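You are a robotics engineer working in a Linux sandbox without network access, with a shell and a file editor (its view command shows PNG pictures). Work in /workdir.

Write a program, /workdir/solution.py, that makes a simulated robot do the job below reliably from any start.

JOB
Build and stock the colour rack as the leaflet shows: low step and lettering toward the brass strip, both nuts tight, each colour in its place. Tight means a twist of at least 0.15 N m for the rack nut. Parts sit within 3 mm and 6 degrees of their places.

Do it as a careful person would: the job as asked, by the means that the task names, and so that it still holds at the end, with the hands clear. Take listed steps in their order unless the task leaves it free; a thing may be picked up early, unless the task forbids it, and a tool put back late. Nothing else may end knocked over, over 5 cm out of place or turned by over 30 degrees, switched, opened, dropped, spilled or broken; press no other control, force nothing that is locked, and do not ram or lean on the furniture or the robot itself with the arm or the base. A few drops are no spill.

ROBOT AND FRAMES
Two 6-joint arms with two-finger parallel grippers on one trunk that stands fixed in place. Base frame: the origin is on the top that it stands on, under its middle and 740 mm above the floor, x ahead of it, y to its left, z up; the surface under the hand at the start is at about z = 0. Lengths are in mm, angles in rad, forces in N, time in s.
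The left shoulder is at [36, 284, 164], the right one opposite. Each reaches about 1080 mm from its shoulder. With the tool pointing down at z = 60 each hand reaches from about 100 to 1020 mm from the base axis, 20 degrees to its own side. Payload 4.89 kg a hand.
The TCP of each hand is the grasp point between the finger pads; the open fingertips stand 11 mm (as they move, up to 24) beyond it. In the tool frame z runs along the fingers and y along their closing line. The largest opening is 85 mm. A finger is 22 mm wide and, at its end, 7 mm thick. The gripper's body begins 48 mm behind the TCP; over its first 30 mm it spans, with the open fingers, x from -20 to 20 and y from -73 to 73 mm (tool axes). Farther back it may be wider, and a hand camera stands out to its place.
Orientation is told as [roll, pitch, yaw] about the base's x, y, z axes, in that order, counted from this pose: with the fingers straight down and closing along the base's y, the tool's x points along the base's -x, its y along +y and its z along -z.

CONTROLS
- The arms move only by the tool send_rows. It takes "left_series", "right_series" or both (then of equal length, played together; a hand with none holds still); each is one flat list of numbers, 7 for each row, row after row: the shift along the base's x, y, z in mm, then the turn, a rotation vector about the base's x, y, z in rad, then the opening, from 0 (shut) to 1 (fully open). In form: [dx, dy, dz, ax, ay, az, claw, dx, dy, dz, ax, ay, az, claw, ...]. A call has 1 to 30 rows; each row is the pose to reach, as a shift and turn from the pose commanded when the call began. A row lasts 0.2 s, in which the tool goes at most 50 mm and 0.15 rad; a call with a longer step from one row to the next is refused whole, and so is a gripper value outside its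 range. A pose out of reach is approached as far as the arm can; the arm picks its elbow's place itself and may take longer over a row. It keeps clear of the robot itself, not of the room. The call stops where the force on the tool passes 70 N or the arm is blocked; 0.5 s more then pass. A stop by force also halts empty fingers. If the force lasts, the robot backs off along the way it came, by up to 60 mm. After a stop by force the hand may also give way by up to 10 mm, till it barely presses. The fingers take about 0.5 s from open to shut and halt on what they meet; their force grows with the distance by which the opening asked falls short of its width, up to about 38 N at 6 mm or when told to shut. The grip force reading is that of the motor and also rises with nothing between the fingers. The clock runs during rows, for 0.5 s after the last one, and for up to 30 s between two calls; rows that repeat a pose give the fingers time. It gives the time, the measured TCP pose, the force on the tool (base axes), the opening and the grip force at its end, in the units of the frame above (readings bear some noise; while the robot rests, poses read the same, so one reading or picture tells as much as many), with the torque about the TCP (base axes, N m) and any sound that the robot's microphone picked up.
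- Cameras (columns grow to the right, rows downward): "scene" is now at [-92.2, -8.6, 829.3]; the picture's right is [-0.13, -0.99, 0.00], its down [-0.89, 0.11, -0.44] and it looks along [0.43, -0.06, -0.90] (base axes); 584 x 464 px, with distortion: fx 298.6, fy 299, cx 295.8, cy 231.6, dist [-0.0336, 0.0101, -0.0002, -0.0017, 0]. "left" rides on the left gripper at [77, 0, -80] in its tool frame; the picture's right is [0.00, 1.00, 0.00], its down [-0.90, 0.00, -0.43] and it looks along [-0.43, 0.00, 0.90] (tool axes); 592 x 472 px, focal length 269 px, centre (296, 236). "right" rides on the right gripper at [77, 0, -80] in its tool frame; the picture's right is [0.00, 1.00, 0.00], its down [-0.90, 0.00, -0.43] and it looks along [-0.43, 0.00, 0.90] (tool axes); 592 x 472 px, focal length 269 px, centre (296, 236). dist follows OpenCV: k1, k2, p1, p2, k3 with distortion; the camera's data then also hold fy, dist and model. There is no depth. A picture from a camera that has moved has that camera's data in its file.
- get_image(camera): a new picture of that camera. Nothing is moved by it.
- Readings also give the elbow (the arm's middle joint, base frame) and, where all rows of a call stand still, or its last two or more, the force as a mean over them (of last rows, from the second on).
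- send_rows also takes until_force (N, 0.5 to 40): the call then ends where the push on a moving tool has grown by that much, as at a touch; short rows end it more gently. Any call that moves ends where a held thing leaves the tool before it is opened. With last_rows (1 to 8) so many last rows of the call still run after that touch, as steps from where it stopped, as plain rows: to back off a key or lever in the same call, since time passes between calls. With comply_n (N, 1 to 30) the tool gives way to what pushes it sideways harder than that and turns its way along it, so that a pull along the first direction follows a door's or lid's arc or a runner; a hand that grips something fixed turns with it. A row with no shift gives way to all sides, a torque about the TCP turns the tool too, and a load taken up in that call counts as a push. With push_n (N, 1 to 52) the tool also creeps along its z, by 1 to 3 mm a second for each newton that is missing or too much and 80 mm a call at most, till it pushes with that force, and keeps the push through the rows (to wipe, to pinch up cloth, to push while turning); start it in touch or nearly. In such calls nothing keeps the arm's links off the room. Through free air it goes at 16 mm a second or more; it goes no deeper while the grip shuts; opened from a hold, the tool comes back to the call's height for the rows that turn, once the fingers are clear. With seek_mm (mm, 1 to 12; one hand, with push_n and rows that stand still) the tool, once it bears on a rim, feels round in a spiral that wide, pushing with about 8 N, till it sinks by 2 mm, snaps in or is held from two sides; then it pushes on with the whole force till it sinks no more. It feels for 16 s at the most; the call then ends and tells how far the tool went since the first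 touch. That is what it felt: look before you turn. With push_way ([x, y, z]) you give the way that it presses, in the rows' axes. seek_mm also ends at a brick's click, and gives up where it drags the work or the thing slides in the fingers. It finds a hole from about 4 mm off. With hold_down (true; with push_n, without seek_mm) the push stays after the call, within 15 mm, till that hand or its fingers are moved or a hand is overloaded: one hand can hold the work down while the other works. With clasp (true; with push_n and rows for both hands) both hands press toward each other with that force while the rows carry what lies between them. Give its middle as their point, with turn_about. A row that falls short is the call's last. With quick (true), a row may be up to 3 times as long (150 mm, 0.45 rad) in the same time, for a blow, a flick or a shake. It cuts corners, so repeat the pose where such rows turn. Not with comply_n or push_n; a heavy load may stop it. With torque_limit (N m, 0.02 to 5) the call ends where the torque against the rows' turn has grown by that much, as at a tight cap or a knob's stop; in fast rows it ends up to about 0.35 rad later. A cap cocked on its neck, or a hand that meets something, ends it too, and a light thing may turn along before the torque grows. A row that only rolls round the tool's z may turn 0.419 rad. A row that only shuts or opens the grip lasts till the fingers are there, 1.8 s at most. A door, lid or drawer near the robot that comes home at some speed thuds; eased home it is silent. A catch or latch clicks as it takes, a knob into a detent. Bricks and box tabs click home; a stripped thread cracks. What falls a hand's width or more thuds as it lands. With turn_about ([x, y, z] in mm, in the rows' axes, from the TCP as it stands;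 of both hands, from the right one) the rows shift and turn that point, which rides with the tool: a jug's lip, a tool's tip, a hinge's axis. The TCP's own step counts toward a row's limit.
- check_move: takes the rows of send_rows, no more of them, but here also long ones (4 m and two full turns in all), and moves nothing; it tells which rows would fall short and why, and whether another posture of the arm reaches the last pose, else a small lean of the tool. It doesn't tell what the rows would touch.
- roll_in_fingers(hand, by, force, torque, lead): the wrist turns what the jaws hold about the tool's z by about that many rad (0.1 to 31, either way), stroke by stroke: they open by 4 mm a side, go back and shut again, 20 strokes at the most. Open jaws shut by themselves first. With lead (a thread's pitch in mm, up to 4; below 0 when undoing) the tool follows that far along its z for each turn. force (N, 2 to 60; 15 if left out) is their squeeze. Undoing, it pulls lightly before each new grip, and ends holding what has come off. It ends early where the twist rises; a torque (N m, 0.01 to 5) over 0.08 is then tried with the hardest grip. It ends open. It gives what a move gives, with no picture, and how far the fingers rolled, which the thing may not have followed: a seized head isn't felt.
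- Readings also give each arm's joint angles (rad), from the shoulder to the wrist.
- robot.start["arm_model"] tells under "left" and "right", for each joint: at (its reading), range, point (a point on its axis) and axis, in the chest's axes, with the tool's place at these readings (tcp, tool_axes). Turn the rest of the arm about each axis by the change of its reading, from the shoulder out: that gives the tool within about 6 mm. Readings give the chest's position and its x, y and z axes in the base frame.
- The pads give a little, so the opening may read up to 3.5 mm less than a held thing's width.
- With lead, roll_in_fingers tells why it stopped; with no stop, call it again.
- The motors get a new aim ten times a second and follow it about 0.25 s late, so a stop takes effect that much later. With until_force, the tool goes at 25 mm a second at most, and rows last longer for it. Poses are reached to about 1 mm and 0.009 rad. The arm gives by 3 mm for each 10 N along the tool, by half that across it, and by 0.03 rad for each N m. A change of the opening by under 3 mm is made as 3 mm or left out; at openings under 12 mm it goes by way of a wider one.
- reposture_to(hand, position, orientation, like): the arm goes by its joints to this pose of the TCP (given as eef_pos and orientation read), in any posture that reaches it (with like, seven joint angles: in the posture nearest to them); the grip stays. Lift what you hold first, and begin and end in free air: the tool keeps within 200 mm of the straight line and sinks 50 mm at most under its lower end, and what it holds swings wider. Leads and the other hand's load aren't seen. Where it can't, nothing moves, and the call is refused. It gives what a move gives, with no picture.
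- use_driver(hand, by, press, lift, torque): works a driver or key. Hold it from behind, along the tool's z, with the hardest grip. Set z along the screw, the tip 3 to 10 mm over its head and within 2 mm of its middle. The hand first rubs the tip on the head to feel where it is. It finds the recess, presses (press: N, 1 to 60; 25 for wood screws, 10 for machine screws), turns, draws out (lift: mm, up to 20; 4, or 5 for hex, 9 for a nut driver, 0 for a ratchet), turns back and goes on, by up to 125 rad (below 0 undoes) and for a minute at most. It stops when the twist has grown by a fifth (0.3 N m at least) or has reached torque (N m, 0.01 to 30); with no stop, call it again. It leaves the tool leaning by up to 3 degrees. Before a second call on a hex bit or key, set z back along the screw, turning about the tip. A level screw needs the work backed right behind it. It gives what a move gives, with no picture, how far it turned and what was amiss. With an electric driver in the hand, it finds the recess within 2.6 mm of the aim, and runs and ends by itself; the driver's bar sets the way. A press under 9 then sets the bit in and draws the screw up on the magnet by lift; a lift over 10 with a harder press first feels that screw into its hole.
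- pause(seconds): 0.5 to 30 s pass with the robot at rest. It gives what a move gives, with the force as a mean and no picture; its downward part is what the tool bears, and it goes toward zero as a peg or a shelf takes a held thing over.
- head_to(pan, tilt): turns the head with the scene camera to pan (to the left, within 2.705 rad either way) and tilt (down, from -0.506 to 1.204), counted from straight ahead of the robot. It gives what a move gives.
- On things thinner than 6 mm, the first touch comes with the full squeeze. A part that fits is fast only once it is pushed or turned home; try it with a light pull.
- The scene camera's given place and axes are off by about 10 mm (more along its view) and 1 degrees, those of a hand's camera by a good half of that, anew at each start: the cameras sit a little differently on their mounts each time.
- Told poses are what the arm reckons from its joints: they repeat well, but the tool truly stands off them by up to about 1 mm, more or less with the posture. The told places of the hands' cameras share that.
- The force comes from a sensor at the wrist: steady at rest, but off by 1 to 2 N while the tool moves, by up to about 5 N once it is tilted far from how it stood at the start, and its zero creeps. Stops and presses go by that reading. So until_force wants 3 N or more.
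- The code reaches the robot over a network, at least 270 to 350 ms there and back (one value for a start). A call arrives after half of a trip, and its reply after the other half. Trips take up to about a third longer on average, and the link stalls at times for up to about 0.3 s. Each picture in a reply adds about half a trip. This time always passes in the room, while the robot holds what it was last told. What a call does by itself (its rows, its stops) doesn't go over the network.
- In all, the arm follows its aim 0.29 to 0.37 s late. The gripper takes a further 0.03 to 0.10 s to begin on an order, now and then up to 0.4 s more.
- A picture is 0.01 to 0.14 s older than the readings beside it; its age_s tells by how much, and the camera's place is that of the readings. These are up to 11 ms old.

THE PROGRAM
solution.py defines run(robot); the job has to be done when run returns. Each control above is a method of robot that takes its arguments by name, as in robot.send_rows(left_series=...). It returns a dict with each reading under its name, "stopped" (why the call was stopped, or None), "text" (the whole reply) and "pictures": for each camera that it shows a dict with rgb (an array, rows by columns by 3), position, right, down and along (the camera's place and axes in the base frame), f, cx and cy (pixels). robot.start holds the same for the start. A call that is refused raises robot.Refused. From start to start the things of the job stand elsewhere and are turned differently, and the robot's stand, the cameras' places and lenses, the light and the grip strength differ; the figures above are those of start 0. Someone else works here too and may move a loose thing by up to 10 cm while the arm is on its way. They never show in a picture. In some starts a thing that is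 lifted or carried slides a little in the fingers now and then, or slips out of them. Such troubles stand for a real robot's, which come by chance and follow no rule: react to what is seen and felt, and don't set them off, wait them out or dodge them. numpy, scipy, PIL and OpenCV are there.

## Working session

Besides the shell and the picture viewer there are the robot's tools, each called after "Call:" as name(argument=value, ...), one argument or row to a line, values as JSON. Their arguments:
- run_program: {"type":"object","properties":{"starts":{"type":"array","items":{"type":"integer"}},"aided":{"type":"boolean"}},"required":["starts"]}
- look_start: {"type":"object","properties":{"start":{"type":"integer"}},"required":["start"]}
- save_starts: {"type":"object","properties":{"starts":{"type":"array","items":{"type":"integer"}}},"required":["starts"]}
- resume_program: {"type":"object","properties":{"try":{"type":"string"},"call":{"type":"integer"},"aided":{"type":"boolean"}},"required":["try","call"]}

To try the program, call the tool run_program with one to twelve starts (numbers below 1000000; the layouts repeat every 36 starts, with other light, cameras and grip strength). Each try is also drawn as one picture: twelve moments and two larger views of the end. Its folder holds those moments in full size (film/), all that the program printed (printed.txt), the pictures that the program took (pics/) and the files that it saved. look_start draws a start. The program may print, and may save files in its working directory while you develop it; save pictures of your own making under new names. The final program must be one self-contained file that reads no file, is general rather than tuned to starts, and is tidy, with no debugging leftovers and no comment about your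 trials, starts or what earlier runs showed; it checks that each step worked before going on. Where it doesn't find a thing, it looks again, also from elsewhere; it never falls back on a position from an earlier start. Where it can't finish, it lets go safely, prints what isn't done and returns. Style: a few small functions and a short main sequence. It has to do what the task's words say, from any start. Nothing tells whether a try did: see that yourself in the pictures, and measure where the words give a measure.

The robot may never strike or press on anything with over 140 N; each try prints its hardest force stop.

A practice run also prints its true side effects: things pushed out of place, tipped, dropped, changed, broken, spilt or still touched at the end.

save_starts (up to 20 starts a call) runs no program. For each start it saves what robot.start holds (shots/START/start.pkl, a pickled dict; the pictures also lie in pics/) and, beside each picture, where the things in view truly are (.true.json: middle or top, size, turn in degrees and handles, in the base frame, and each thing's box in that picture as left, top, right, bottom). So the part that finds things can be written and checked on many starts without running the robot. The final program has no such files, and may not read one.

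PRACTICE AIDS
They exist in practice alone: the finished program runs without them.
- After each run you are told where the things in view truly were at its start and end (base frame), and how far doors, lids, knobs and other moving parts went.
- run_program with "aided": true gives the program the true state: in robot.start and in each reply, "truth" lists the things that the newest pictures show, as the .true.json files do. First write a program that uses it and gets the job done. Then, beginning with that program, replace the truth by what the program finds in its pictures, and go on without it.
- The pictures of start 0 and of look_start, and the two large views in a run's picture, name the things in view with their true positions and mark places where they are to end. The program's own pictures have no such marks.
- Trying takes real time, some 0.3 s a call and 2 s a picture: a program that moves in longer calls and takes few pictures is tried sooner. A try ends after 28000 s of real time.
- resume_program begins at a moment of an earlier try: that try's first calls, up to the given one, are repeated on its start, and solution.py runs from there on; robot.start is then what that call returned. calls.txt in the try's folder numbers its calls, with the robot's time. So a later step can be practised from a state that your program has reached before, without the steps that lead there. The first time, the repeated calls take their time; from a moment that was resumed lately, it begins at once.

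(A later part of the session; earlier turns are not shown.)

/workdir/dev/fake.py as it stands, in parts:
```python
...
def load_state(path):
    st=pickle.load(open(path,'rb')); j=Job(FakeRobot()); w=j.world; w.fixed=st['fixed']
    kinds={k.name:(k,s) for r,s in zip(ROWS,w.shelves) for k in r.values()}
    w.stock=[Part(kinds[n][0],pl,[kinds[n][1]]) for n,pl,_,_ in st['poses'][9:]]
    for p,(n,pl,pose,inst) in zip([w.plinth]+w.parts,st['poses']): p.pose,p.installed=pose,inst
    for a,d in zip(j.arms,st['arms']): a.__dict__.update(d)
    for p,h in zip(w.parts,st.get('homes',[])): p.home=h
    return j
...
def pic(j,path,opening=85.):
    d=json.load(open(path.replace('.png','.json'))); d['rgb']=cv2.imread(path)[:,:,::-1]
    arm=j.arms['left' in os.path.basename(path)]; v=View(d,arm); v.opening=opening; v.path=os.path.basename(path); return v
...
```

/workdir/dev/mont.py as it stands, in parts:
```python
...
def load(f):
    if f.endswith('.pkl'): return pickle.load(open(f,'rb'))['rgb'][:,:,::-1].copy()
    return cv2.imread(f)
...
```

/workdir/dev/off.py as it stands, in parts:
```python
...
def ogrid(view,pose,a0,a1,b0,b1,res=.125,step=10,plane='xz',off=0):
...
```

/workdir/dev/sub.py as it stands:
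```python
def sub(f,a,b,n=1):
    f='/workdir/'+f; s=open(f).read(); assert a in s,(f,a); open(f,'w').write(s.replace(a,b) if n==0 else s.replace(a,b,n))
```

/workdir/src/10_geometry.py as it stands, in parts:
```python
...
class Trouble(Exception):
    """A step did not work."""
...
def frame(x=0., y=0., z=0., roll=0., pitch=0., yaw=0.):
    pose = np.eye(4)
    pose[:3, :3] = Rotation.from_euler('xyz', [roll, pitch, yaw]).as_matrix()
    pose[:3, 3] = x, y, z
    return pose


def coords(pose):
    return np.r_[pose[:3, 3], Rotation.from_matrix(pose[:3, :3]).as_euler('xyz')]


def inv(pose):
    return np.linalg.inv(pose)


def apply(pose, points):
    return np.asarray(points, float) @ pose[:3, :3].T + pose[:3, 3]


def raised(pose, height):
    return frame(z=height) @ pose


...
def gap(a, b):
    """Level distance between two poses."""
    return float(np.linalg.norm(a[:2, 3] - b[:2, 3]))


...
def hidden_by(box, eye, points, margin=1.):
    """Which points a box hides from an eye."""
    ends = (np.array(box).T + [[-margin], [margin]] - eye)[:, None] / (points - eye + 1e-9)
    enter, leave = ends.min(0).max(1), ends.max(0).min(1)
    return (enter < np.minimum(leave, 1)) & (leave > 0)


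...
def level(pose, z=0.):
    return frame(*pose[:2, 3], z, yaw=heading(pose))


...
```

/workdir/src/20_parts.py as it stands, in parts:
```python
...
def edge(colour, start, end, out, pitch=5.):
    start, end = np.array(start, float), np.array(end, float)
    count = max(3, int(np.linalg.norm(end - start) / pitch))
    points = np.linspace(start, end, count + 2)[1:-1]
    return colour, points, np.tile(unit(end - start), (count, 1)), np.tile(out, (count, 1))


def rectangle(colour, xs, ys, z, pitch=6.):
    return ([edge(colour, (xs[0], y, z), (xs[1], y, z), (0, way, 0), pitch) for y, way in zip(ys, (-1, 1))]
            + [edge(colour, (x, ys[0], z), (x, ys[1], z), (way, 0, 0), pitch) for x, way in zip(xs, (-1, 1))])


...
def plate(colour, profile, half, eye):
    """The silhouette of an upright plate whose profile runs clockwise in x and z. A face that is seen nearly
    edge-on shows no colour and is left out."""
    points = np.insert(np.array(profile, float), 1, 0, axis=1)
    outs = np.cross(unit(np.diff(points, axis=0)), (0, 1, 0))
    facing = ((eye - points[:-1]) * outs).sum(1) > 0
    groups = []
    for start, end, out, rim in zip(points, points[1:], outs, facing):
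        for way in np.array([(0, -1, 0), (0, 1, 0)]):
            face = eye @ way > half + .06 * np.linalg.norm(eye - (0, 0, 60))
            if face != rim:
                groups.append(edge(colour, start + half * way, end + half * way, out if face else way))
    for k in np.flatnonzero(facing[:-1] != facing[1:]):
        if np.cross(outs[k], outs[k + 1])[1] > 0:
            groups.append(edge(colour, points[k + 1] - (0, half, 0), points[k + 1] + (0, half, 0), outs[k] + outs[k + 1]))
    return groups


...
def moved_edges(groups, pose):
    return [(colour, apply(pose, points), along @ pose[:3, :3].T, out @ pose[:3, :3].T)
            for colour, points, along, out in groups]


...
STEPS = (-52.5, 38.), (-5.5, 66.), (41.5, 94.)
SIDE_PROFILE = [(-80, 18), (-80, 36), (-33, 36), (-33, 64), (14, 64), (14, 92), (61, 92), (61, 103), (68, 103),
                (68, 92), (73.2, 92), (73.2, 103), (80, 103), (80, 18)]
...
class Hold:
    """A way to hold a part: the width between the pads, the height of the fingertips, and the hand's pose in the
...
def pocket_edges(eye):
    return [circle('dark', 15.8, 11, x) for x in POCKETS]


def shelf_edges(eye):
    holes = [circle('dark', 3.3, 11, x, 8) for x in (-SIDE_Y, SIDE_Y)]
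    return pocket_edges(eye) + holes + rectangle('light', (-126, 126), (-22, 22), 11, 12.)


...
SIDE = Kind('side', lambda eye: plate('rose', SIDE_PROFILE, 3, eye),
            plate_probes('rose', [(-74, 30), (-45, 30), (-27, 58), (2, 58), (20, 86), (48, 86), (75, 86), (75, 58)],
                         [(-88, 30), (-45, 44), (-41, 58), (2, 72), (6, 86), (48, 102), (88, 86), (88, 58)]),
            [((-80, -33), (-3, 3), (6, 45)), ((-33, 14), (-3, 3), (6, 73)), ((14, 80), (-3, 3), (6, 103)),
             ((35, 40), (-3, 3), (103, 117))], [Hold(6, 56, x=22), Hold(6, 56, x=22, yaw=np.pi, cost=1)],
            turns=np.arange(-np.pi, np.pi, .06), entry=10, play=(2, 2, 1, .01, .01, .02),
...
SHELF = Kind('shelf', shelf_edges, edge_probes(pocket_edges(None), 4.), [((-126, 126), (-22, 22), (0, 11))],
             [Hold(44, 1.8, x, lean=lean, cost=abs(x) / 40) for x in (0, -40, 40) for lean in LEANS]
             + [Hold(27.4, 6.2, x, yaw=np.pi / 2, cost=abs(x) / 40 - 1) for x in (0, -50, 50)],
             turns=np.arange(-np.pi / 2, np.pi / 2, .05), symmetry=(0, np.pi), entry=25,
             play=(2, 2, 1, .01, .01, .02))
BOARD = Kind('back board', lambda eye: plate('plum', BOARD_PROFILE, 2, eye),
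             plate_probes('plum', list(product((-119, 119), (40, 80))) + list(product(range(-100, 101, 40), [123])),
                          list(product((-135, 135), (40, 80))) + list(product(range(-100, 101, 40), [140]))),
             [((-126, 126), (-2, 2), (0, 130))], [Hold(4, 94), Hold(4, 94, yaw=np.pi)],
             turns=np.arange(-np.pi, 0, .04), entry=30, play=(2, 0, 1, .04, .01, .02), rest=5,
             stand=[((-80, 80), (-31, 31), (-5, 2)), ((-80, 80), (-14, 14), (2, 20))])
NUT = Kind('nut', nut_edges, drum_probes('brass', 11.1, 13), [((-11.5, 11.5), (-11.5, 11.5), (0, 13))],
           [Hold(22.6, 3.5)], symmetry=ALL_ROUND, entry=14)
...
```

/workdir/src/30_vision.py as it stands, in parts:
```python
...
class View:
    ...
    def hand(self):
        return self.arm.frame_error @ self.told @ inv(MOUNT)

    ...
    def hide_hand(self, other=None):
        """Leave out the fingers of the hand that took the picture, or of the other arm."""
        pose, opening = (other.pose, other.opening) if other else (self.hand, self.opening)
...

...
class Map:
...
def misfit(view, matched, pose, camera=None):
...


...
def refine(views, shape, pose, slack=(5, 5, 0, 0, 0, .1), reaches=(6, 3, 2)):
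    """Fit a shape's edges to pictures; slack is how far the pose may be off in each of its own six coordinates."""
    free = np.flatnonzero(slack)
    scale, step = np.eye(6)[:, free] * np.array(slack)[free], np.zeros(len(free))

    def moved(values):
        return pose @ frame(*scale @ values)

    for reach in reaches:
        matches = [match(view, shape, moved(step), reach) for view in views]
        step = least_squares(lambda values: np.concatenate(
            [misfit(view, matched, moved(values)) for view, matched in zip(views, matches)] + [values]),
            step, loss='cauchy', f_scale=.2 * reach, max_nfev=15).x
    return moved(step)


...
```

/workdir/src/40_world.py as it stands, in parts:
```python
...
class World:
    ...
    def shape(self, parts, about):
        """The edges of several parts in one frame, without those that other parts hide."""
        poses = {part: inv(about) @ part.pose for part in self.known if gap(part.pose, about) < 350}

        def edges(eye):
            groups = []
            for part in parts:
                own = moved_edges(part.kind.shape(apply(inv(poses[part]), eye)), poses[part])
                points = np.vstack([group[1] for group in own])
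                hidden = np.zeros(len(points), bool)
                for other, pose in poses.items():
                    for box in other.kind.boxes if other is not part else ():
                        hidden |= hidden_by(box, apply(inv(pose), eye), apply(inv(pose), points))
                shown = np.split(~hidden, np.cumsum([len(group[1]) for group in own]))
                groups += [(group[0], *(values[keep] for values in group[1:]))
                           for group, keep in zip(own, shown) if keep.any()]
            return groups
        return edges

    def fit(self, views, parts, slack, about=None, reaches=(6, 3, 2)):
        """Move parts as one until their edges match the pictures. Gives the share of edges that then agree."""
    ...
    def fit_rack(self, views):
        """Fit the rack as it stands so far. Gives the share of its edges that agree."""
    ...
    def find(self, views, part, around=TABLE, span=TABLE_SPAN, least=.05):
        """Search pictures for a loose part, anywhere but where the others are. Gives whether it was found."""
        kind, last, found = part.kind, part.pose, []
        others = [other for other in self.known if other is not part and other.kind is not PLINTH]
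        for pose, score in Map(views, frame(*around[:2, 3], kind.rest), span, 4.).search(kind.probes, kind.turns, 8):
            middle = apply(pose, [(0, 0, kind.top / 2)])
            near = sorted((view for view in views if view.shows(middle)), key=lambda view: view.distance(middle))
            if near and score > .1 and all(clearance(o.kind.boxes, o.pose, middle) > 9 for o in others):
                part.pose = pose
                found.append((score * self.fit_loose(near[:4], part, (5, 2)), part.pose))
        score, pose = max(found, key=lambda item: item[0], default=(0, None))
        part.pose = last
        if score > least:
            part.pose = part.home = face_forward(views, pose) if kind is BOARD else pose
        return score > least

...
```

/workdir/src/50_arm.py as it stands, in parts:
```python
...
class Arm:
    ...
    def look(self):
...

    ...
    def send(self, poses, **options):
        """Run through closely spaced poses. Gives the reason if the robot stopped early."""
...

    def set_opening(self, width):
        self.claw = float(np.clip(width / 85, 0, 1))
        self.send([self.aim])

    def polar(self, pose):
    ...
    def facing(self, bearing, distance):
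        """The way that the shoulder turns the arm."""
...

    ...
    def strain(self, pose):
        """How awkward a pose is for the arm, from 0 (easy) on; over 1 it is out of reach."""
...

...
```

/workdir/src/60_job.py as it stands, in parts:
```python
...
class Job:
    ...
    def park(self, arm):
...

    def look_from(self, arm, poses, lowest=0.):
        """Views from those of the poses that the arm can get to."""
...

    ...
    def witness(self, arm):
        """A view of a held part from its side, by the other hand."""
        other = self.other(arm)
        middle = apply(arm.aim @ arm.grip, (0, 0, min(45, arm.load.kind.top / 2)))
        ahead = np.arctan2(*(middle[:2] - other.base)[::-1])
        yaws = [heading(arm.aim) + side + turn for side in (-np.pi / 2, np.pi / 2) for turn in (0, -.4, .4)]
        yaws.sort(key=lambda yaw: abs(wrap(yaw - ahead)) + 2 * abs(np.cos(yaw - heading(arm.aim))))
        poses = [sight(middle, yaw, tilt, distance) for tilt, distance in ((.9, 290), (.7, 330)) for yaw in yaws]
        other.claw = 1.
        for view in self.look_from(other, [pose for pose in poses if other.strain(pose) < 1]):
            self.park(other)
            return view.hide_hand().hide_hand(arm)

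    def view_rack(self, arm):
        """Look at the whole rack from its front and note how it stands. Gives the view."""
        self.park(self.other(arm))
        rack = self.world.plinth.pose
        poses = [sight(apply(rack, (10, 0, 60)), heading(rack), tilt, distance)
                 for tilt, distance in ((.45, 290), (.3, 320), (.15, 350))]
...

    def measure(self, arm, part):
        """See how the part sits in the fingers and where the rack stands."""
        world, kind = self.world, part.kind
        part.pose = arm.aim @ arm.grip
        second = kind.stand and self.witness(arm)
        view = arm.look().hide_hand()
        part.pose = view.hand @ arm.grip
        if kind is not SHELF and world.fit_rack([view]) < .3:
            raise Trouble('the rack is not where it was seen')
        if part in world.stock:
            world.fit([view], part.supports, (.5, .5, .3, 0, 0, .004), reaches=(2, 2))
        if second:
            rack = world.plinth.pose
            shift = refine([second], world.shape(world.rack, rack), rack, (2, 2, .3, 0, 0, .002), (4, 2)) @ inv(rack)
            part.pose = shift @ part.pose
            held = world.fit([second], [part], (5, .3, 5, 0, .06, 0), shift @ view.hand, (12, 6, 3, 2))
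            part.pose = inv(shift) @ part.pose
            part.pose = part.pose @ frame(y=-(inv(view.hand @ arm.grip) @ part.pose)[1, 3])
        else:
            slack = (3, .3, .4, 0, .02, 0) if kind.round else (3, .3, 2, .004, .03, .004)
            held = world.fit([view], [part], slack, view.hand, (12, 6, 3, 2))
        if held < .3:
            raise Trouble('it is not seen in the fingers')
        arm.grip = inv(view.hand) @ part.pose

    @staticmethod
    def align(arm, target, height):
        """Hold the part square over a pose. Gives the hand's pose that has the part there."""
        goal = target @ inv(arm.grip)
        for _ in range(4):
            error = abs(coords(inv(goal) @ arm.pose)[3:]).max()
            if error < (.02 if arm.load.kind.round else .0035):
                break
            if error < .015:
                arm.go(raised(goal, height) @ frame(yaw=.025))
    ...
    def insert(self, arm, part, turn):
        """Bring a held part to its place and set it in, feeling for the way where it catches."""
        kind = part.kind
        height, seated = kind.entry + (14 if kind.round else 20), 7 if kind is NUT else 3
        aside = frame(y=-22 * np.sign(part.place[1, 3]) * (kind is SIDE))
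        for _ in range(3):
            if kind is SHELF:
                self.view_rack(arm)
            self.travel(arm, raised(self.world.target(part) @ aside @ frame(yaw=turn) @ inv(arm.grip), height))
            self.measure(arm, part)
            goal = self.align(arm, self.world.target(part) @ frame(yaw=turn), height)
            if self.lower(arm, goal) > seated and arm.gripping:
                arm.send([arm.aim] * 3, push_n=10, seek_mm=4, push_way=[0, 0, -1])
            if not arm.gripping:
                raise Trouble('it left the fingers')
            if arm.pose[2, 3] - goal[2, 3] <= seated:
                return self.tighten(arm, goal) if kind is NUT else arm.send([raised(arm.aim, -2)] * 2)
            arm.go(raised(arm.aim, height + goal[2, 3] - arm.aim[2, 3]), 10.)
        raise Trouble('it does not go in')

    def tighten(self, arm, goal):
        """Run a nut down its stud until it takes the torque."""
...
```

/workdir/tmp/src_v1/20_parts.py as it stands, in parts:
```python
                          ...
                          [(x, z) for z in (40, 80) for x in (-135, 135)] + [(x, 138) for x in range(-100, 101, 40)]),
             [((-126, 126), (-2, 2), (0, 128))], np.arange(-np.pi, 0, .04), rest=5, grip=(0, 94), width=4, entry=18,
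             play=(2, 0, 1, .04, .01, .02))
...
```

View /workdir/tmp/m.png

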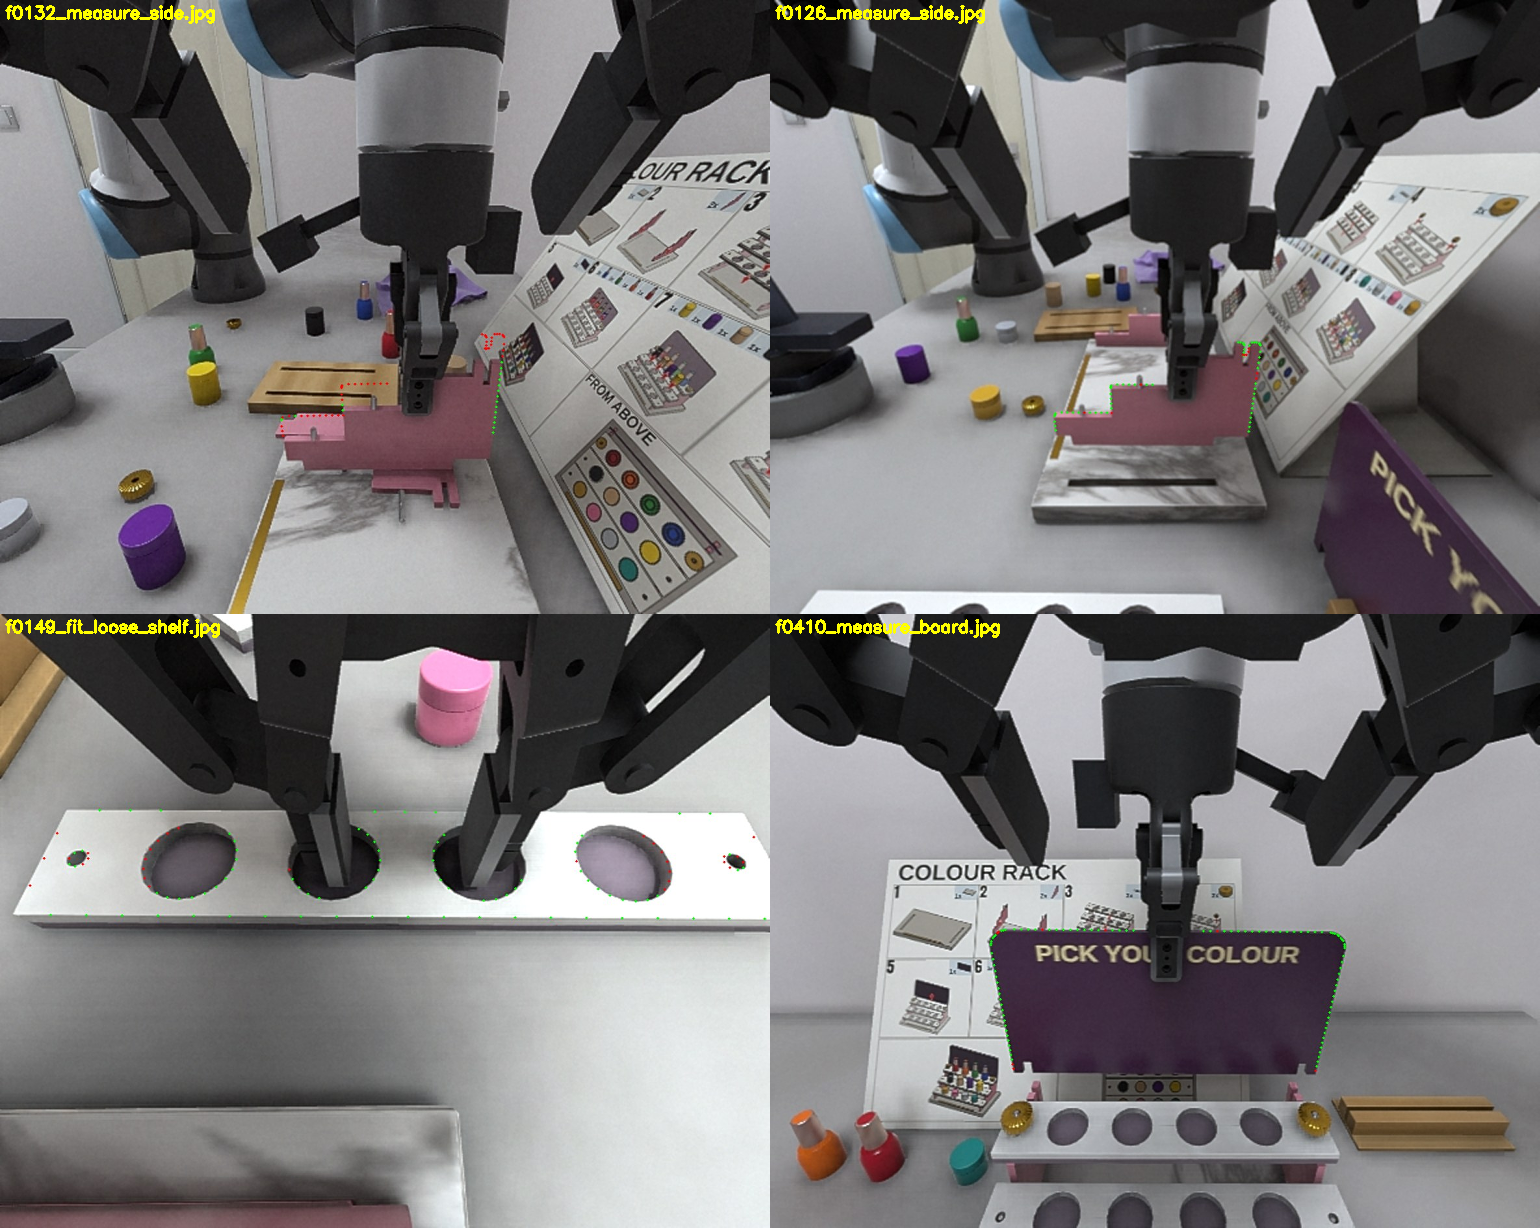

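```bash
cd /workdir
cat > tmp/t3.py <<'E'
exec(open('/workdir/dev/fake.py').read())
run='/workdir/runs/021_start0'
j=load_state(run+'/state07.pkl'); w=j.world
calls=[l.split() for l in open(run+'/calls.txt')]
imgs=[int(c[0]) for c in calls if c[-1]=='get_image']
P=sorted((p for p in glob.glob(run+'/pics/*.png') if '/000_' not in p),key=lambda p:int(os.path.basename(p).split('_')[0]))
M=dict(zip(imgs,P)); print([(k,os.path.basename(v)) for k,v in M.items() if 398<k<412 or 114<k<127])
ks=[k for k in M if 398<k<412]
v=pic(j,M[ks[0]]); own=pic(j,M[ks[1]],4)
pose=own.hand@inv(BOARD.holds[1].pose)
pose=refine([v],BOARD.shape,pose,(5,0,5,0,.06,0),(12,6,3,2)); print(coords(inv(own.hand@inv(BOARD.holds[1].pose))@pose))
a=ogrid(v,pose,-135,-95,-10,30,res=.08,step=5,off=-2); b=ogrid(v,pose,95,135,-10,30,res=.08,step=5,off=-2); c=ogrid(v,pose,-135,-95,100,140,res=.08,step=5,off=2)
ks=[k for k in M if 114<k<127]
v=pic(j,M[ks[0]]); own=pic(j,M[ks[1]],6)
pose=own.hand@inv(SIDE.holds[0].pose); p0=pose
pose=refine([v],SIDE.shape,pose,(5,0,5,0,.06,0),(12,6,3,2)); print(coords(inv(p0)@pose))
d=ogrid(v,pose,-90,97.5,-5,120,res=.125,step=10,off=-3)
cv2.imwrite('/workdir/tmp/m.png',np.vstack([np.hstack([a,b,c]),d]))
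E
python3 tmp/t3.py
```

```text
[(122, '150_right.png'), (126, '155_left.png'), (406, '457_left.png'), (410, '462_right.png')]
[ 1.208  0.    -0.045  0.    -0.    -0.   ]
[ 0.069  0.    -0.574  0.     0.007 -0.   ]
```

View /workdir/tmp/m.png

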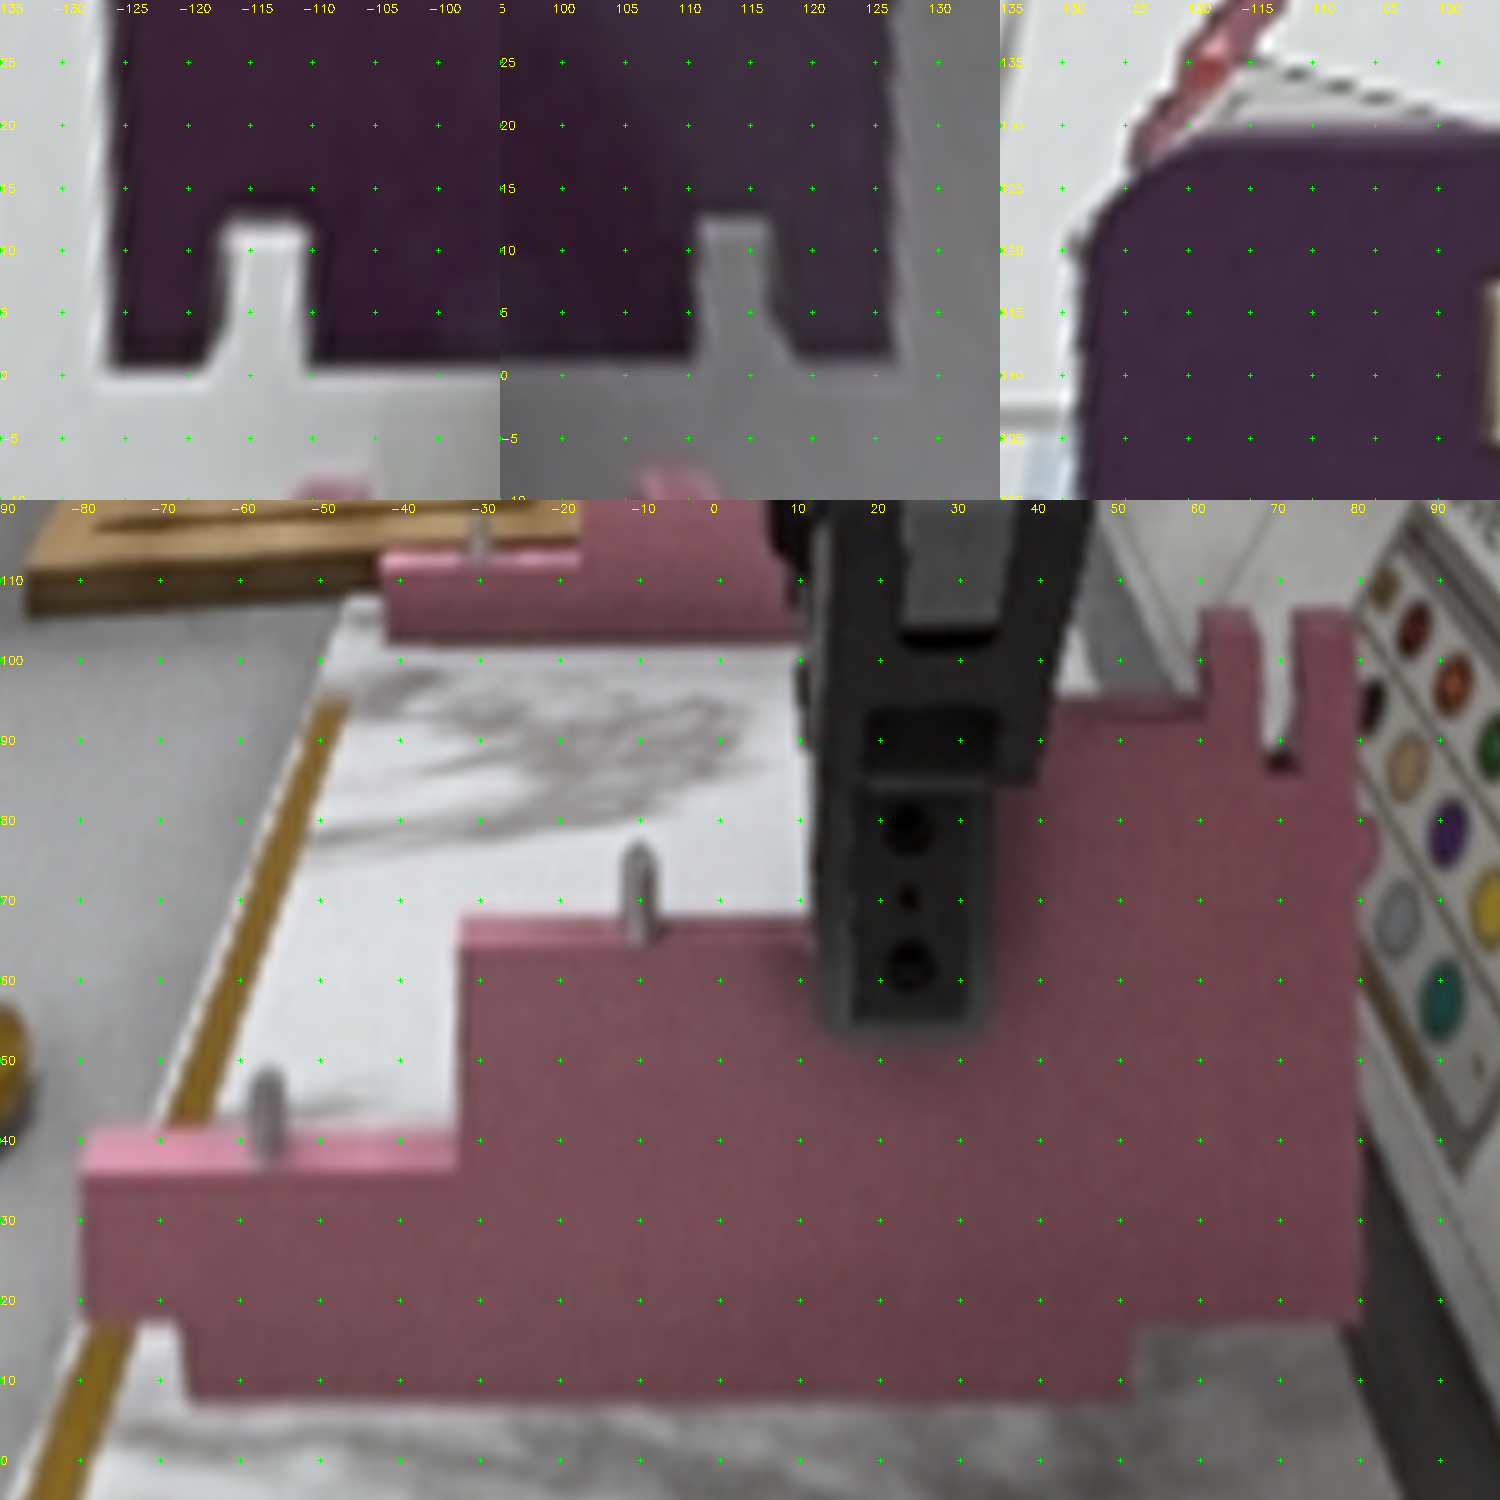

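```bash
cd /workdir && python3 - <<'E'
import sys; sys.path.insert(0,'dev')
from sub import sub
s=open('src/20_parts.py').read()
a=s.index("SIDE_PROFILE ="); b=s.index("LEANS =")
s=s[:a]+'''SIDE_PROFILE = [(-80, 16), (-80, 36), (-33, 36), (-33, 64), (14, 64), (14, 92), (61, 92), (61, 103), (68, 103),
                (68, 92), (73.2, 92), (73.2, 103), (80, 103), (80, 16), (52, 16), (52, 6.5), (-67, 6.5), (-67, 16)]
BOARD_HALF = [(114, 128), (120, 126.4), (124.4, 122), (126, 116), (126, 0), (117.6, 0), (117.6, 12), (110.4, 12),
              (110.4, 0)]
BOARD_PROFILE = [(-x, z) for x, z in reversed(BOARD_HALF)] + BOARD_HALF
'''+s[b:]
open('src/20_parts.py','w').write(s)
sub('src/20_parts.py',"points = np.insert(np.array(profile, float), 1, 0, axis=1)\n    outs","points = np.insert(np.array(profile + profile[:1], float), 1, 0, axis=1)\n    outs")
sub('src/20_parts.py',"""    for k in np.flatnonzero(facing[:-1] != facing[1:]):
        if np.cross(outs[k], outs[k + 1])[1] > 0:
            groups.append(edge(colour, points[k + 1] - (0, half, 0), points[k + 1] + (0, half, 0), outs[k] + outs[k + 1]))
""","""    for k in np.flatnonzero(facing != np.roll(facing, 1)):
        if np.cross(outs[k - 1], outs[k])[1] > 0:
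            groups.append(edge(colour, points[k] - (0, half, 0), points[k] + (0, half, 0), outs[k - 1] + outs[k]))
""")
sub('src/20_parts.py',"(0, 130))]","(0, 128))]")
sub('src/20_parts.py',"[123]","[121]"); sub('src/20_parts.py',"[140]","[138]")
sub('src/20_parts.py',"Hold(27.4, 6.2","Hold(18.4, 6.2")
sub('src/20_parts.py',"""    return pocket_edges(eye) + holes + rectangle('light', (-126, 126), (-22, 22), 11, 12.)
""","""    rims = [rim for rim in rectangle('light', (-126, 126), (-22, 22), 11, 12.) if (eye - rim[1][0]) @ rim[3][0] < 0]
    return pocket_edges(eye) + holes + rims
""")
sub('src/30_vision.py',"""        step = least_squares(lambda values: np.concatenate(
            [misfit(view, matched, moved(values)) for view, matched in zip(views, matches)] + [values]),
            step, loss='cauchy', f_scale=.2 * reach, max_nfev=15).x
    return moved(step)
""","""        step = least_squares(errors, step, max_nfev=15, args=(matches, .2 * reach)).x
    return moved(step)
""")
sub('src/30_vision.py',"""        return pose @ frame(*scale @ values)

""","""        return pose @ frame(*scale @ values)

    def errors(values, matches, usual):
        off = np.concatenate([misfit(view, matched, moved(values)) for view, matched in zip(views, matches)])
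        return np.r_[np.sign(off) * usual * np.sqrt(np.log1p((off / usual) ** 2)), values]

""")
sub('src/40_world.py',"""        poses = {part: inv(about) @ part.pose for part in self.known if gap(part.pose, about) < 350}

        def edges(eye):
            groups = []
            for part in parts:
                own = moved_edges(part.kind.shape(apply(inv(poses[part]), eye)), poses[part])
                points = np.vstack([group[1] for group in own])
                hidden = np.zeros(len(points), bool)
                for other, pose in poses.items():
                    for box in other.kind.boxes if other is not part else ():
                        hidden |= hidden_by(box, apply(inv(pose), eye), apply(inv(pose), points))
""","""        poses = {part: inv(about) @ part.pose for part in parts}
        screens = [(part, part.pose, part.kind.boxes) for part in self.known] + [
            (None, part.home, part.kind.stand) for part in self.parts if part.home is not None]
        screens = [(part, inv(pose) @ about, boxes) for part, pose, boxes in screens if gap(pose, about) < 350]

        def edges(eye):
            groups = []
            for part in parts:
                own = moved_edges(part.kind.shape(apply(inv(poses[part]), eye)), poses[part])
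                points = np.vstack([group[1] for group in own])
                hidden = np.zeros(len(points), bool)
                for other, into, boxes in screens:
                    for box in boxes if other is not part else ():
                        hidden |= hidden_by(box, apply(into, eye), apply(into, points))
""")
sub('src/40_world.py',"""                part.pose = pose
                found.append""","""                part.pose = part.home = pose
                found.append""")
sub('src/40_world.py',"kind, last, found = part.kind, part.pose, []","kind, last, found = part.kind, (part.pose, part.home), []")
sub('src/40_world.py',"        part.pose = last\n","        part.pose, part.home = last\n")
s=open('src/60_job.py').read()
a=s.index("    def measure(self"); b=s.index("    @staticmethod\n    def align")
s=s[:a]+'''    def measure(self, arm, part):
        """See where the rack stands and how the part sits in the fingers. The other hand looks too if the part is
        a plate or has slid."""
        world, kind = self.world, part.kind
        view = arm.look().hide_hand()
        part.pose = expected = view.hand @ arm.grip
        if kind is not SHELF and world.fit_rack([view]) < .3:
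            raise Trouble('the rack is not where it was seen')
        if part in world.stock:
            world.fit([view], part.supports, (.5, .5, 0, 0, 0, 0), reaches=(2, 2))
        slack = (3, .3, 0, 0, 0, 0) if kind.round else (3, .3, 2, .004, .03, .004)
        held = 0 if kind.stand else world.fit([view], [part], slack, view.hand, (12, 6, 3, 2))
        if held < .6 or kind.round and gap(part.pose, expected) > 1.2:
            part.pose = expected
            views = self.witness(arm) + [view] * (not kind.stand)
            held = world.fit(views, [part], (5, 0, 5, 0, .06, 0), view.hand, (12, 6, 3, 2))
        if held < .3:
            raise Trouble('it is not seen in the fingers')
        arm.grip = inv(view.hand) @ part.pose

'''+s[b:]
open('src/60_job.py','w').write(s)
sub('src/60_job.py',"""        for view in self.look_from(other, [pose for pose in poses if other.strain(pose) < 1]):
            self.park(other)
            return view.hide_hand().hide_hand(arm)
""","""        for view in self.look_from(other, [pose for pose in poses if other.strain(pose) < 1]):
            self.park(other)
            view.hide_hand().hide_hand(arm)
            rack = level(self.world.plinth.pose)
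            seen = refine([view], self.world.shape(self.world.rack, rack), rack, (1, 1, .3, 0, 0, .002), (4, 2))
            view.told = inv(other.frame_error) @ rack @ inv(seen) @ other.frame_error @ view.told
            return [view]
        raise Trouble('the other hand cannot see it')
""")
sub('src/60_job.py','"""A view of a held part from its side, by the other hand."""','"""A view of a held part from its side by the other hand, brought into line with the rack."""')
sub('src/60_job.py',"return self.tighten(arm, goal) if kind is NUT else arm.send([raised(arm.aim, -2)] * 2)","return self.tighten(arm, goal) if kind is NUT else arm.press(2)")
sub('src/50_arm.py',"""    def set_opening(self, width):
        self.claw = float(np.clip(width / 85, 0, 1))
        self.send([self.aim])
""","""    def press(self, depth):
        \"\"\"Aim that much deeper than where the hand is held up.\"\"\"
        goal = raised(self.aim, -depth)
        if not self.send([goal] * 2):
            self.aim = goal

    def set_opening(self, width):
        self.claw = float(np.clip(width / 85, 0, 1))
        self.press(0)
""")
E
dev/build.sh 4 runs/021_start0/state02.pkl
```

```text
resume at call 140
```

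Call:
resume_program(
  try="runs/021_start0",
  call=140,
)

```text
start 0: the program ran to its end; ended at 1043 s after 299 calls; force stops 0; side effects: none; picture: runs/022_start0/film.png
truly, at the start (base frame, mm): marble plinth middle [376.0, -5.0, 9.0], turned -90.0 degrees; stepped side middle [272.0, 231.0, 62.0], turned -84.0 degrees; stepped side middle [278.0, 179.0, 62.0], turned -84.0 degrees; rack shelf middle [294.0, -215.0, 6.0], turned -1.0 degrees; rack shelf middle [592.0, -329.0, 6.0], turned -85.0 degrees; rack shelf middle [297.0, -460.0, 6.0], turned 42.0 degrees; back board middle [494.0, -285.0, 69.0], turned -90.0 degrees; gold glitter pot middle [195.0, -8.0, 13.0], turned -155.0 degrees; pink glitter pot middle [270.0, -299.0, 13.0], turned -161.0 degrees; silver glitter pot middle [153.0, 163.0, 13.0], turned 66.0 degrees; teal glitter pot middle [448.0, 182.0, 13.0], turned 117.0 degrees; black powder jar middle [282.0, 441.0, 21.0], turned -134.0 degrees; beige powder jar middle [189.0, 307.0, 21.0], turned 95.0 degrees; purple powder jar middle [76.0, 57.0, 21.0], turned -98.0 degrees; yellow powder jar middle [258.0, 362.0, 21.0], turned 25.0 degrees; red lacquer bottle middle [451.0, 267.0, 34.0], turned 9.0 degrees
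truly, at the end (base frame, mm): marble plinth middle [376.0, -5.0, 9.0], turned -90.0 degrees; stepped side middle [379.0, -119.0, 64.0], turned -90.0 degrees; stepped side middle [380.0, 109.0, 64.0], turned -90.0 degrees; rack shelf middle [321.0, -5.0, 44.0], turned 90.0 degrees; rack shelf middle [593.0, -330.0, 6.0], turned -86.0 degrees; rack shelf middle [297.0, -460.0, 6.0], turned 42.0 degrees; back board middle [494.0, -285.0, 69.0], turned -90.0 degrees; gold glitter pot middle [195.0, -8.0, 13.0], turned -155.0 degrees; pink glitter pot middle [270.0, -299.0, 13.0], turned -161.0 degrees; silver glitter pot middle [153.0, 163.0, 13.0], turned 66.0 degrees; teal glitter pot middle [448.0, 182.0, 13.0], turned 117.0 degrees; black powder jar middle [282.0, 441.0, 21.0], turned -134.0 degrees; beige powder jar middle [189.0, 307.0, 21.0], turned 95.0 degrees; purple powder jar middle [76.0, 57.0, 21.0], turned -98.0 degrees; yellow powder jar middle [258.0, 362.0, 21.0], turned 25.0 degrees; red lacquer bottle middle [451.0, 267.0, 34.0], turned 9.0 degrees
Not done: the shelf is not in the rack: it does not go in
```

```bash
cd /workdir; cat > dev/lg.sh <<'E'
#!/bin/bash
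# compact log view: dev/lg.sh RUNDIR [from-call] [to-call]
awk -v a=${2:-0} -v b=${3:-99999} '{n=substr($1,2)+0} n>=a && n<=b' $1/log.txt | grep -v "fit inspect\|   no: \|'until_force': 4} z" | sed -e 's/stopped in row [0-9]* ([a-z]* hand): //g; s/; the commanded pose is now the measured one//g; s/  */ /g; s/fit_loose //; s/{.hand.*0.8}//; s/{.push_n.*-1\]}/SEEK/' | cut -c1-${W:-150}
E
chmod +x dev/lg.sh; dev/lg.sh runs/022_start0 | head -70
```

```text
[140 0s] ==== part 2 shelf
[143 281s] plan left hand [ 292.7 -214.4 30.82 0. 0. -1.59] w 18.4 x 0 turn 3.14
[144 281s] fit shelf left agree 0.98 [ 0.36 -0.3 0. ] [0. 0. 0.]
[146 284s] fit shelf left agree 0.70 [0.02 0.15 0. ] [0. 0. 1.]
[149 287s] fit shelf left agree 0.62 [-0.55 -0.52 0. ] [ 0. 0. -1.]
[150 289s] picked, opening 17.8 F [0.1, 0.1, 1.0]
[155 299s] fit fit_rack plinth left agree 0.91 [ 0.27 -0.01 -0.04] [0. 0. 0.]
[158 302s] fit measure shelf left agree 1.00 [-0.08 -0.8 0.9 ] [5. 2. 1.]
[160 308s] lower: short 9.8 F [0.1, 0.3, -1.0]
[161 327s] send_rows SEEK z 68.6 F [9.8, -3.2, 5.9] open 18.9 {'the left tool went since the first touch': [-2.9, 0.8, -0.3]} the left tool went since
[164 333s] off course left [-4.4 1.8 -3.8] F [0.3, -0.2, -0.6] bias [ 0.77 -0.74 -0.12]
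[172 344s] find shelf True [400.22 -74.46 0. 0. 0. 0.46]
[179 372s] plan right hand [ 591.24 -328.52 24.09 0. 0. -1.48] w 44 x 0 turn 0.00
[180 372s] fit shelf right agree 0.98 [0.02 0.3 0. ] [ 0. 0. -3.]
[182 374s] fit shelf right agree 0.89 [ 0.18 -0.02 0. ] [0. 0. 0.]
[185 378s] fit shelf right agree 0.89 [-0.07 0.17 0. ] [ 0. 0. -0.]
[186 380s] picked, opening 44.1 F [-0.8, -0.3, 1.5]
[191 390s] fit fit_rack plinth right agree 0.55 [ 0.58 0.61 -1.27] [ 0. 0. -1.]
[194 395s] fit measure shelf right agree 0.99 [-0.97 0.02 0.81] [-0. 2. -0.]
[204 413s] lower: short 13.5 F [-0.3, 0.8, 0.1]
[205 430s] send_rows SEEK z 72.8 F [-1.0, -0.5, 4.3] open 44.1 {'the right tool went since the first touch': [-4.5, 1.7, -0.3]} the right tool went si
[209 437s] fit fit_rack plinth right agree 0.73 [ 0.08 -1.09 0.75] [0. 0. 1.]
[212 443s] fit measure shelf right agree 0.98 [-0.04 0.01 0.25] [-0. 6. 0.]
[216 452s] lower: short 12.1 F [0.2, 0.4, 0.4]
[217 469s] send_rows SEEK z 72.4 F [-1.0, 0.1, 4.5] open 44.1 {'the right tool went since the first touch': [-4.4, 1.4, -0.3]} the right tool went sin
[218 472s] off course right [ 0.1 -0.2 -2.09] F [-0.5, 0.2, -2.1] bias [ 0.08 0.23 -0.17]
[221 476s] fit fit_rack plinth right agree 0.71 [-0.1 0.59 0.07] [0. 0. 0.]
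[224 482s] fit measure shelf right agree 0.97 [-0.02 0. 0.29] [-0. -1. -0.]
[230 494s] lower: short 12.6 F [-0.8, 0.3, -0.1]
[231 507s] send_rows SEEK z 72.2 F [1.0, -1.7, 7.0] open 44.1 {'the right tool went since the first touch': [-10.6, 0.3, -0.2]} the right tool went si
[232 509s] off course right [-0.8 0.2 -2.61] F [-0.6, 0.2, -1.4] bias [-0.21 0.49 0.28]
[232 509s] !! insert it does not go in
[241 531s] lower: short 0.6 F [-0.5, 0.4, 0.5]
[249 544s] find shelf True [ 591.78 -329.94 0. 0. 0. -1.49]
[252 551s] plan right hand [ 591.78 -329.94 24.09 0. 0. 1.65] w 44 x 0 turn 0.00
[253 551s] fit shelf right agree 0.97 [-0.08 -0.25 0. ] [0. 0. 0.]
[255 553s] fit shelf right agree 0.91 [-0.01 -0.06 0. ] [ 0. 0. -0.]
[258 557s] fit shelf right agree 0.86 [ 0.35 -0.35 0. ] [0. 0. 1.]
[259 559s] picked, opening 44.1 F [-0.1, 0.4, 1.0]
[264 569s] fit fit_rack plinth right agree 0.76 [-0.02 -0.29 0.2 ] [0. 0. 1.]
[267 575s] fit measure shelf right agree 1.00 [-0.95 0.01 0.77] [-0. 2. -2.]
[271 583s] lower: short 11.9 F [0.1, 0.0, 0.5]
[272 601s] send_rows SEEK z 72.7 F [-0.5, -0.4, 7.7] open 44.1 {'the right tool went since the first touch': [-3.2, 0.9, -0.3]} the right tool went si
[276 608s] fit fit_rack plinth right agree 0.74 [ 0.06 0.25 -0.06] [ 0. 0. -1.]
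[279 614s] fit measure shelf right agree 0.99 [-0.04 -0. 0.24] [0. 2. 2.]
[283 622s] lower: short 12.2 F [-0.6, 0.0, 0.9]
[284 640s] send_rows SEEK z 72.3 F [-1.1, 0.5, 7.3] open 44.1 {'the right tool went since the first touch': [-3.7, 0.1, -0.3]} the right tool went sin
[288 647s] fit fit_rack plinth right agree 0.72 [ 0.06 -0.34 -0.21] [0. 0. 0.]
[291 653s] fit measure shelf right agree 0.98 [-0.03 0.02 0.29] [-0. 6. 0.]
[301 670s] lower: short 12.6 F [-0.1, 0.3, 1.6]
[302 688s] send_rows SEEK z 72.1 F [-0.1, -0.6, 6.9] open 44.1 {'the right tool went since the first touch': [-3.3, 0.8, -0.3]} the right tool went si
[303 690s] off course right [-0.3 -0.7 -2.23] F [-0.1, -0.2, -1.4] bias [0.42 0.26 0.16]
[303 690s] !! insert it does not go in
[307 702s] lower: short 0.6 F [0.1, -0.2, 0.6]
[315 716s] find shelf True [ 591.95 -328.8 0. 0. 0. -1.49]
[318 726s] plan right hand [ 595.33 -368.66 24.09 0. 0. -1.49] w 44 x 40 turn 0.00
[319 726s] fit shelf right agree 0.97 [-0.27 0.35 0. ] [ 0. 0. -1.]
[321 728s] fit shelf right agree 0.90 [ 0.23 -0.04 0. ] [ 0. 0. -0.]
[324 732s] fit shelf right agree 0.74 [ 0.15 -0.06 0. ] [ 0. 0. -2.]
[325 734s] picked, opening 44.1 F [0.3, 0.2, 0.2]
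[330 743s] fit fit_rack plinth right agree 0.74 [ 0.13 -0.04 -0.03] [ 0. 0. -0.]
[333 749s] fit measure shelf right agree 1.00 [-1.03 -0.29 0.48] [-0. 1. 8.]
[337 758s] lower: short 12.4 F [-0.1, -0.3, 0.9]
[338 775s] send_rows SEEK z 72.9 F [-0.1, -1.0, 4.6] open 44.1 {'the right tool went since the first touch': [-4.3, 1.6, -0.2]} the right tool went si
[342 782s] fit fit_rack plinth right agree 0.73 [-0.31 0.03 0.19] [0. 0. 1.]
[345 788s] fit measure shelf right agree 1.00 [-0.03 0.19 0.27] [-0. 3. -4.]
[351 800s] lower: short 12.4 F [0.0, -0.4, 1.9]
[352 817s] send_rows SEEK z 72.7 F [-0.7, 0.8, 6.4] open 44.1 {'the right tool went since the first touch': [-4.2, 1.2, -0.2]} the right tool went sin
[356 824s] fit fit_rack plinth right agree 0.72 [ 0.27 0.28 -0.14] [0. 0. 0.]
[359 830s] fit measure shelf right agree 0.99 [-0.01 0.07 0.11] [-0. -1. -2.]
```

```bash
cd /workdir && python3 dev/mont.py runs/021_start1/f0165_measure_side.jpg runs/021_start1/f0165_fit_rack_plinth.jpg -s .6 -c 2 -o tmp/m.png; python3 - <<'E'
import pickle,glob
for f in sorted(glob.glob('/workdir/runs/021_start1/truth01[2-7]*')):
    t=pickle.load(open(f,'rb'))
    print(f[-8:],[(x['centre'],x['yaw'],x['tilt']) for x in t if 'side' in x['name']])
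E
sed -n 150,170p runs/021_start1/calls.txt | tr '\n' ';'
```

```text
0128.pkl [([404.0, -95.0, 86.0], -90.0, 1), ([379.0, -78.0, 21.0], -76.0, 90)]
0132.pkl [([404.0, -94.0, 85.0], -90.0, 1), ([379.0, -78.0, 21.0], -76.0, 90)]
0141.pkl [([337.0, 74.0, 62.0], -93.0, 0), ([379.0, -78.0, 21.0], -76.0, 90)]
0144.pkl [([337.0, 74.0, 62.0], -93.0, 0), ([379.0, -78.0, 21.0], -76.0, 90)]
0148.pkl [([337.0, 74.0, 62.0], -93.0, 0), ([379.0, -78.0, 21.0], -76.0, 90)]
0150.pkl [([337.0, 74.0, 62.0], -93.0, 0), ([379.0, -78.0, 21.0], -76.0, 90)]
0161.pkl [([422.0, -95.0, 82.0], -90.0, 0), ([379.0, -78.0, 21.0], -76.0, 90)]
0165.pkl [([422.0, -95.0, 82.0], -90.0, 0), ([379.0, -78.0, 21.0], -76.0, 90)]
0170.pkl [([456.0, -31.0, 22.0], -127.0, 82), ([380.0, -61.0, 24.0], -90.0, 71)]
0173.pkl [([456.0, -31.0, 22.0], -127.0, 82), ([380.0, -61.0, 24.0], -90.0, 71)]
0176.pkl [([456.0, -31.0, 22.0], -127.0, 82), ([380.0, -61.0, 24.0], -90.0, 71)]
0179.pkl [([456.0, -31.0, 22.0], -127.0, 82), ([380.0, -61.0, 24.0], -90.0, 71)]
150 276.2 s get_image;151 277.8 s send_rows;152 281.8 s send_rows;153 283.6 s send_rows;154 285.7 s send_rows;155 287.7 s send_rows;156 288.2 s check_move;157 291.6 s send_rows;158 292.0 s check_move;159 299.0 s send_rows;160 300.9 s send_rows;161 301.3 s get_image;162 301.9 s check_move;163 308.9 s send_rows;164 310.9 s send_rows;165 311.2 s get_image;166 313.0 s send_rows;167 315.4 s send_rows;168 315.7 s check_move;169 319.1 s send_rows;170 319.6 s get_image;
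```

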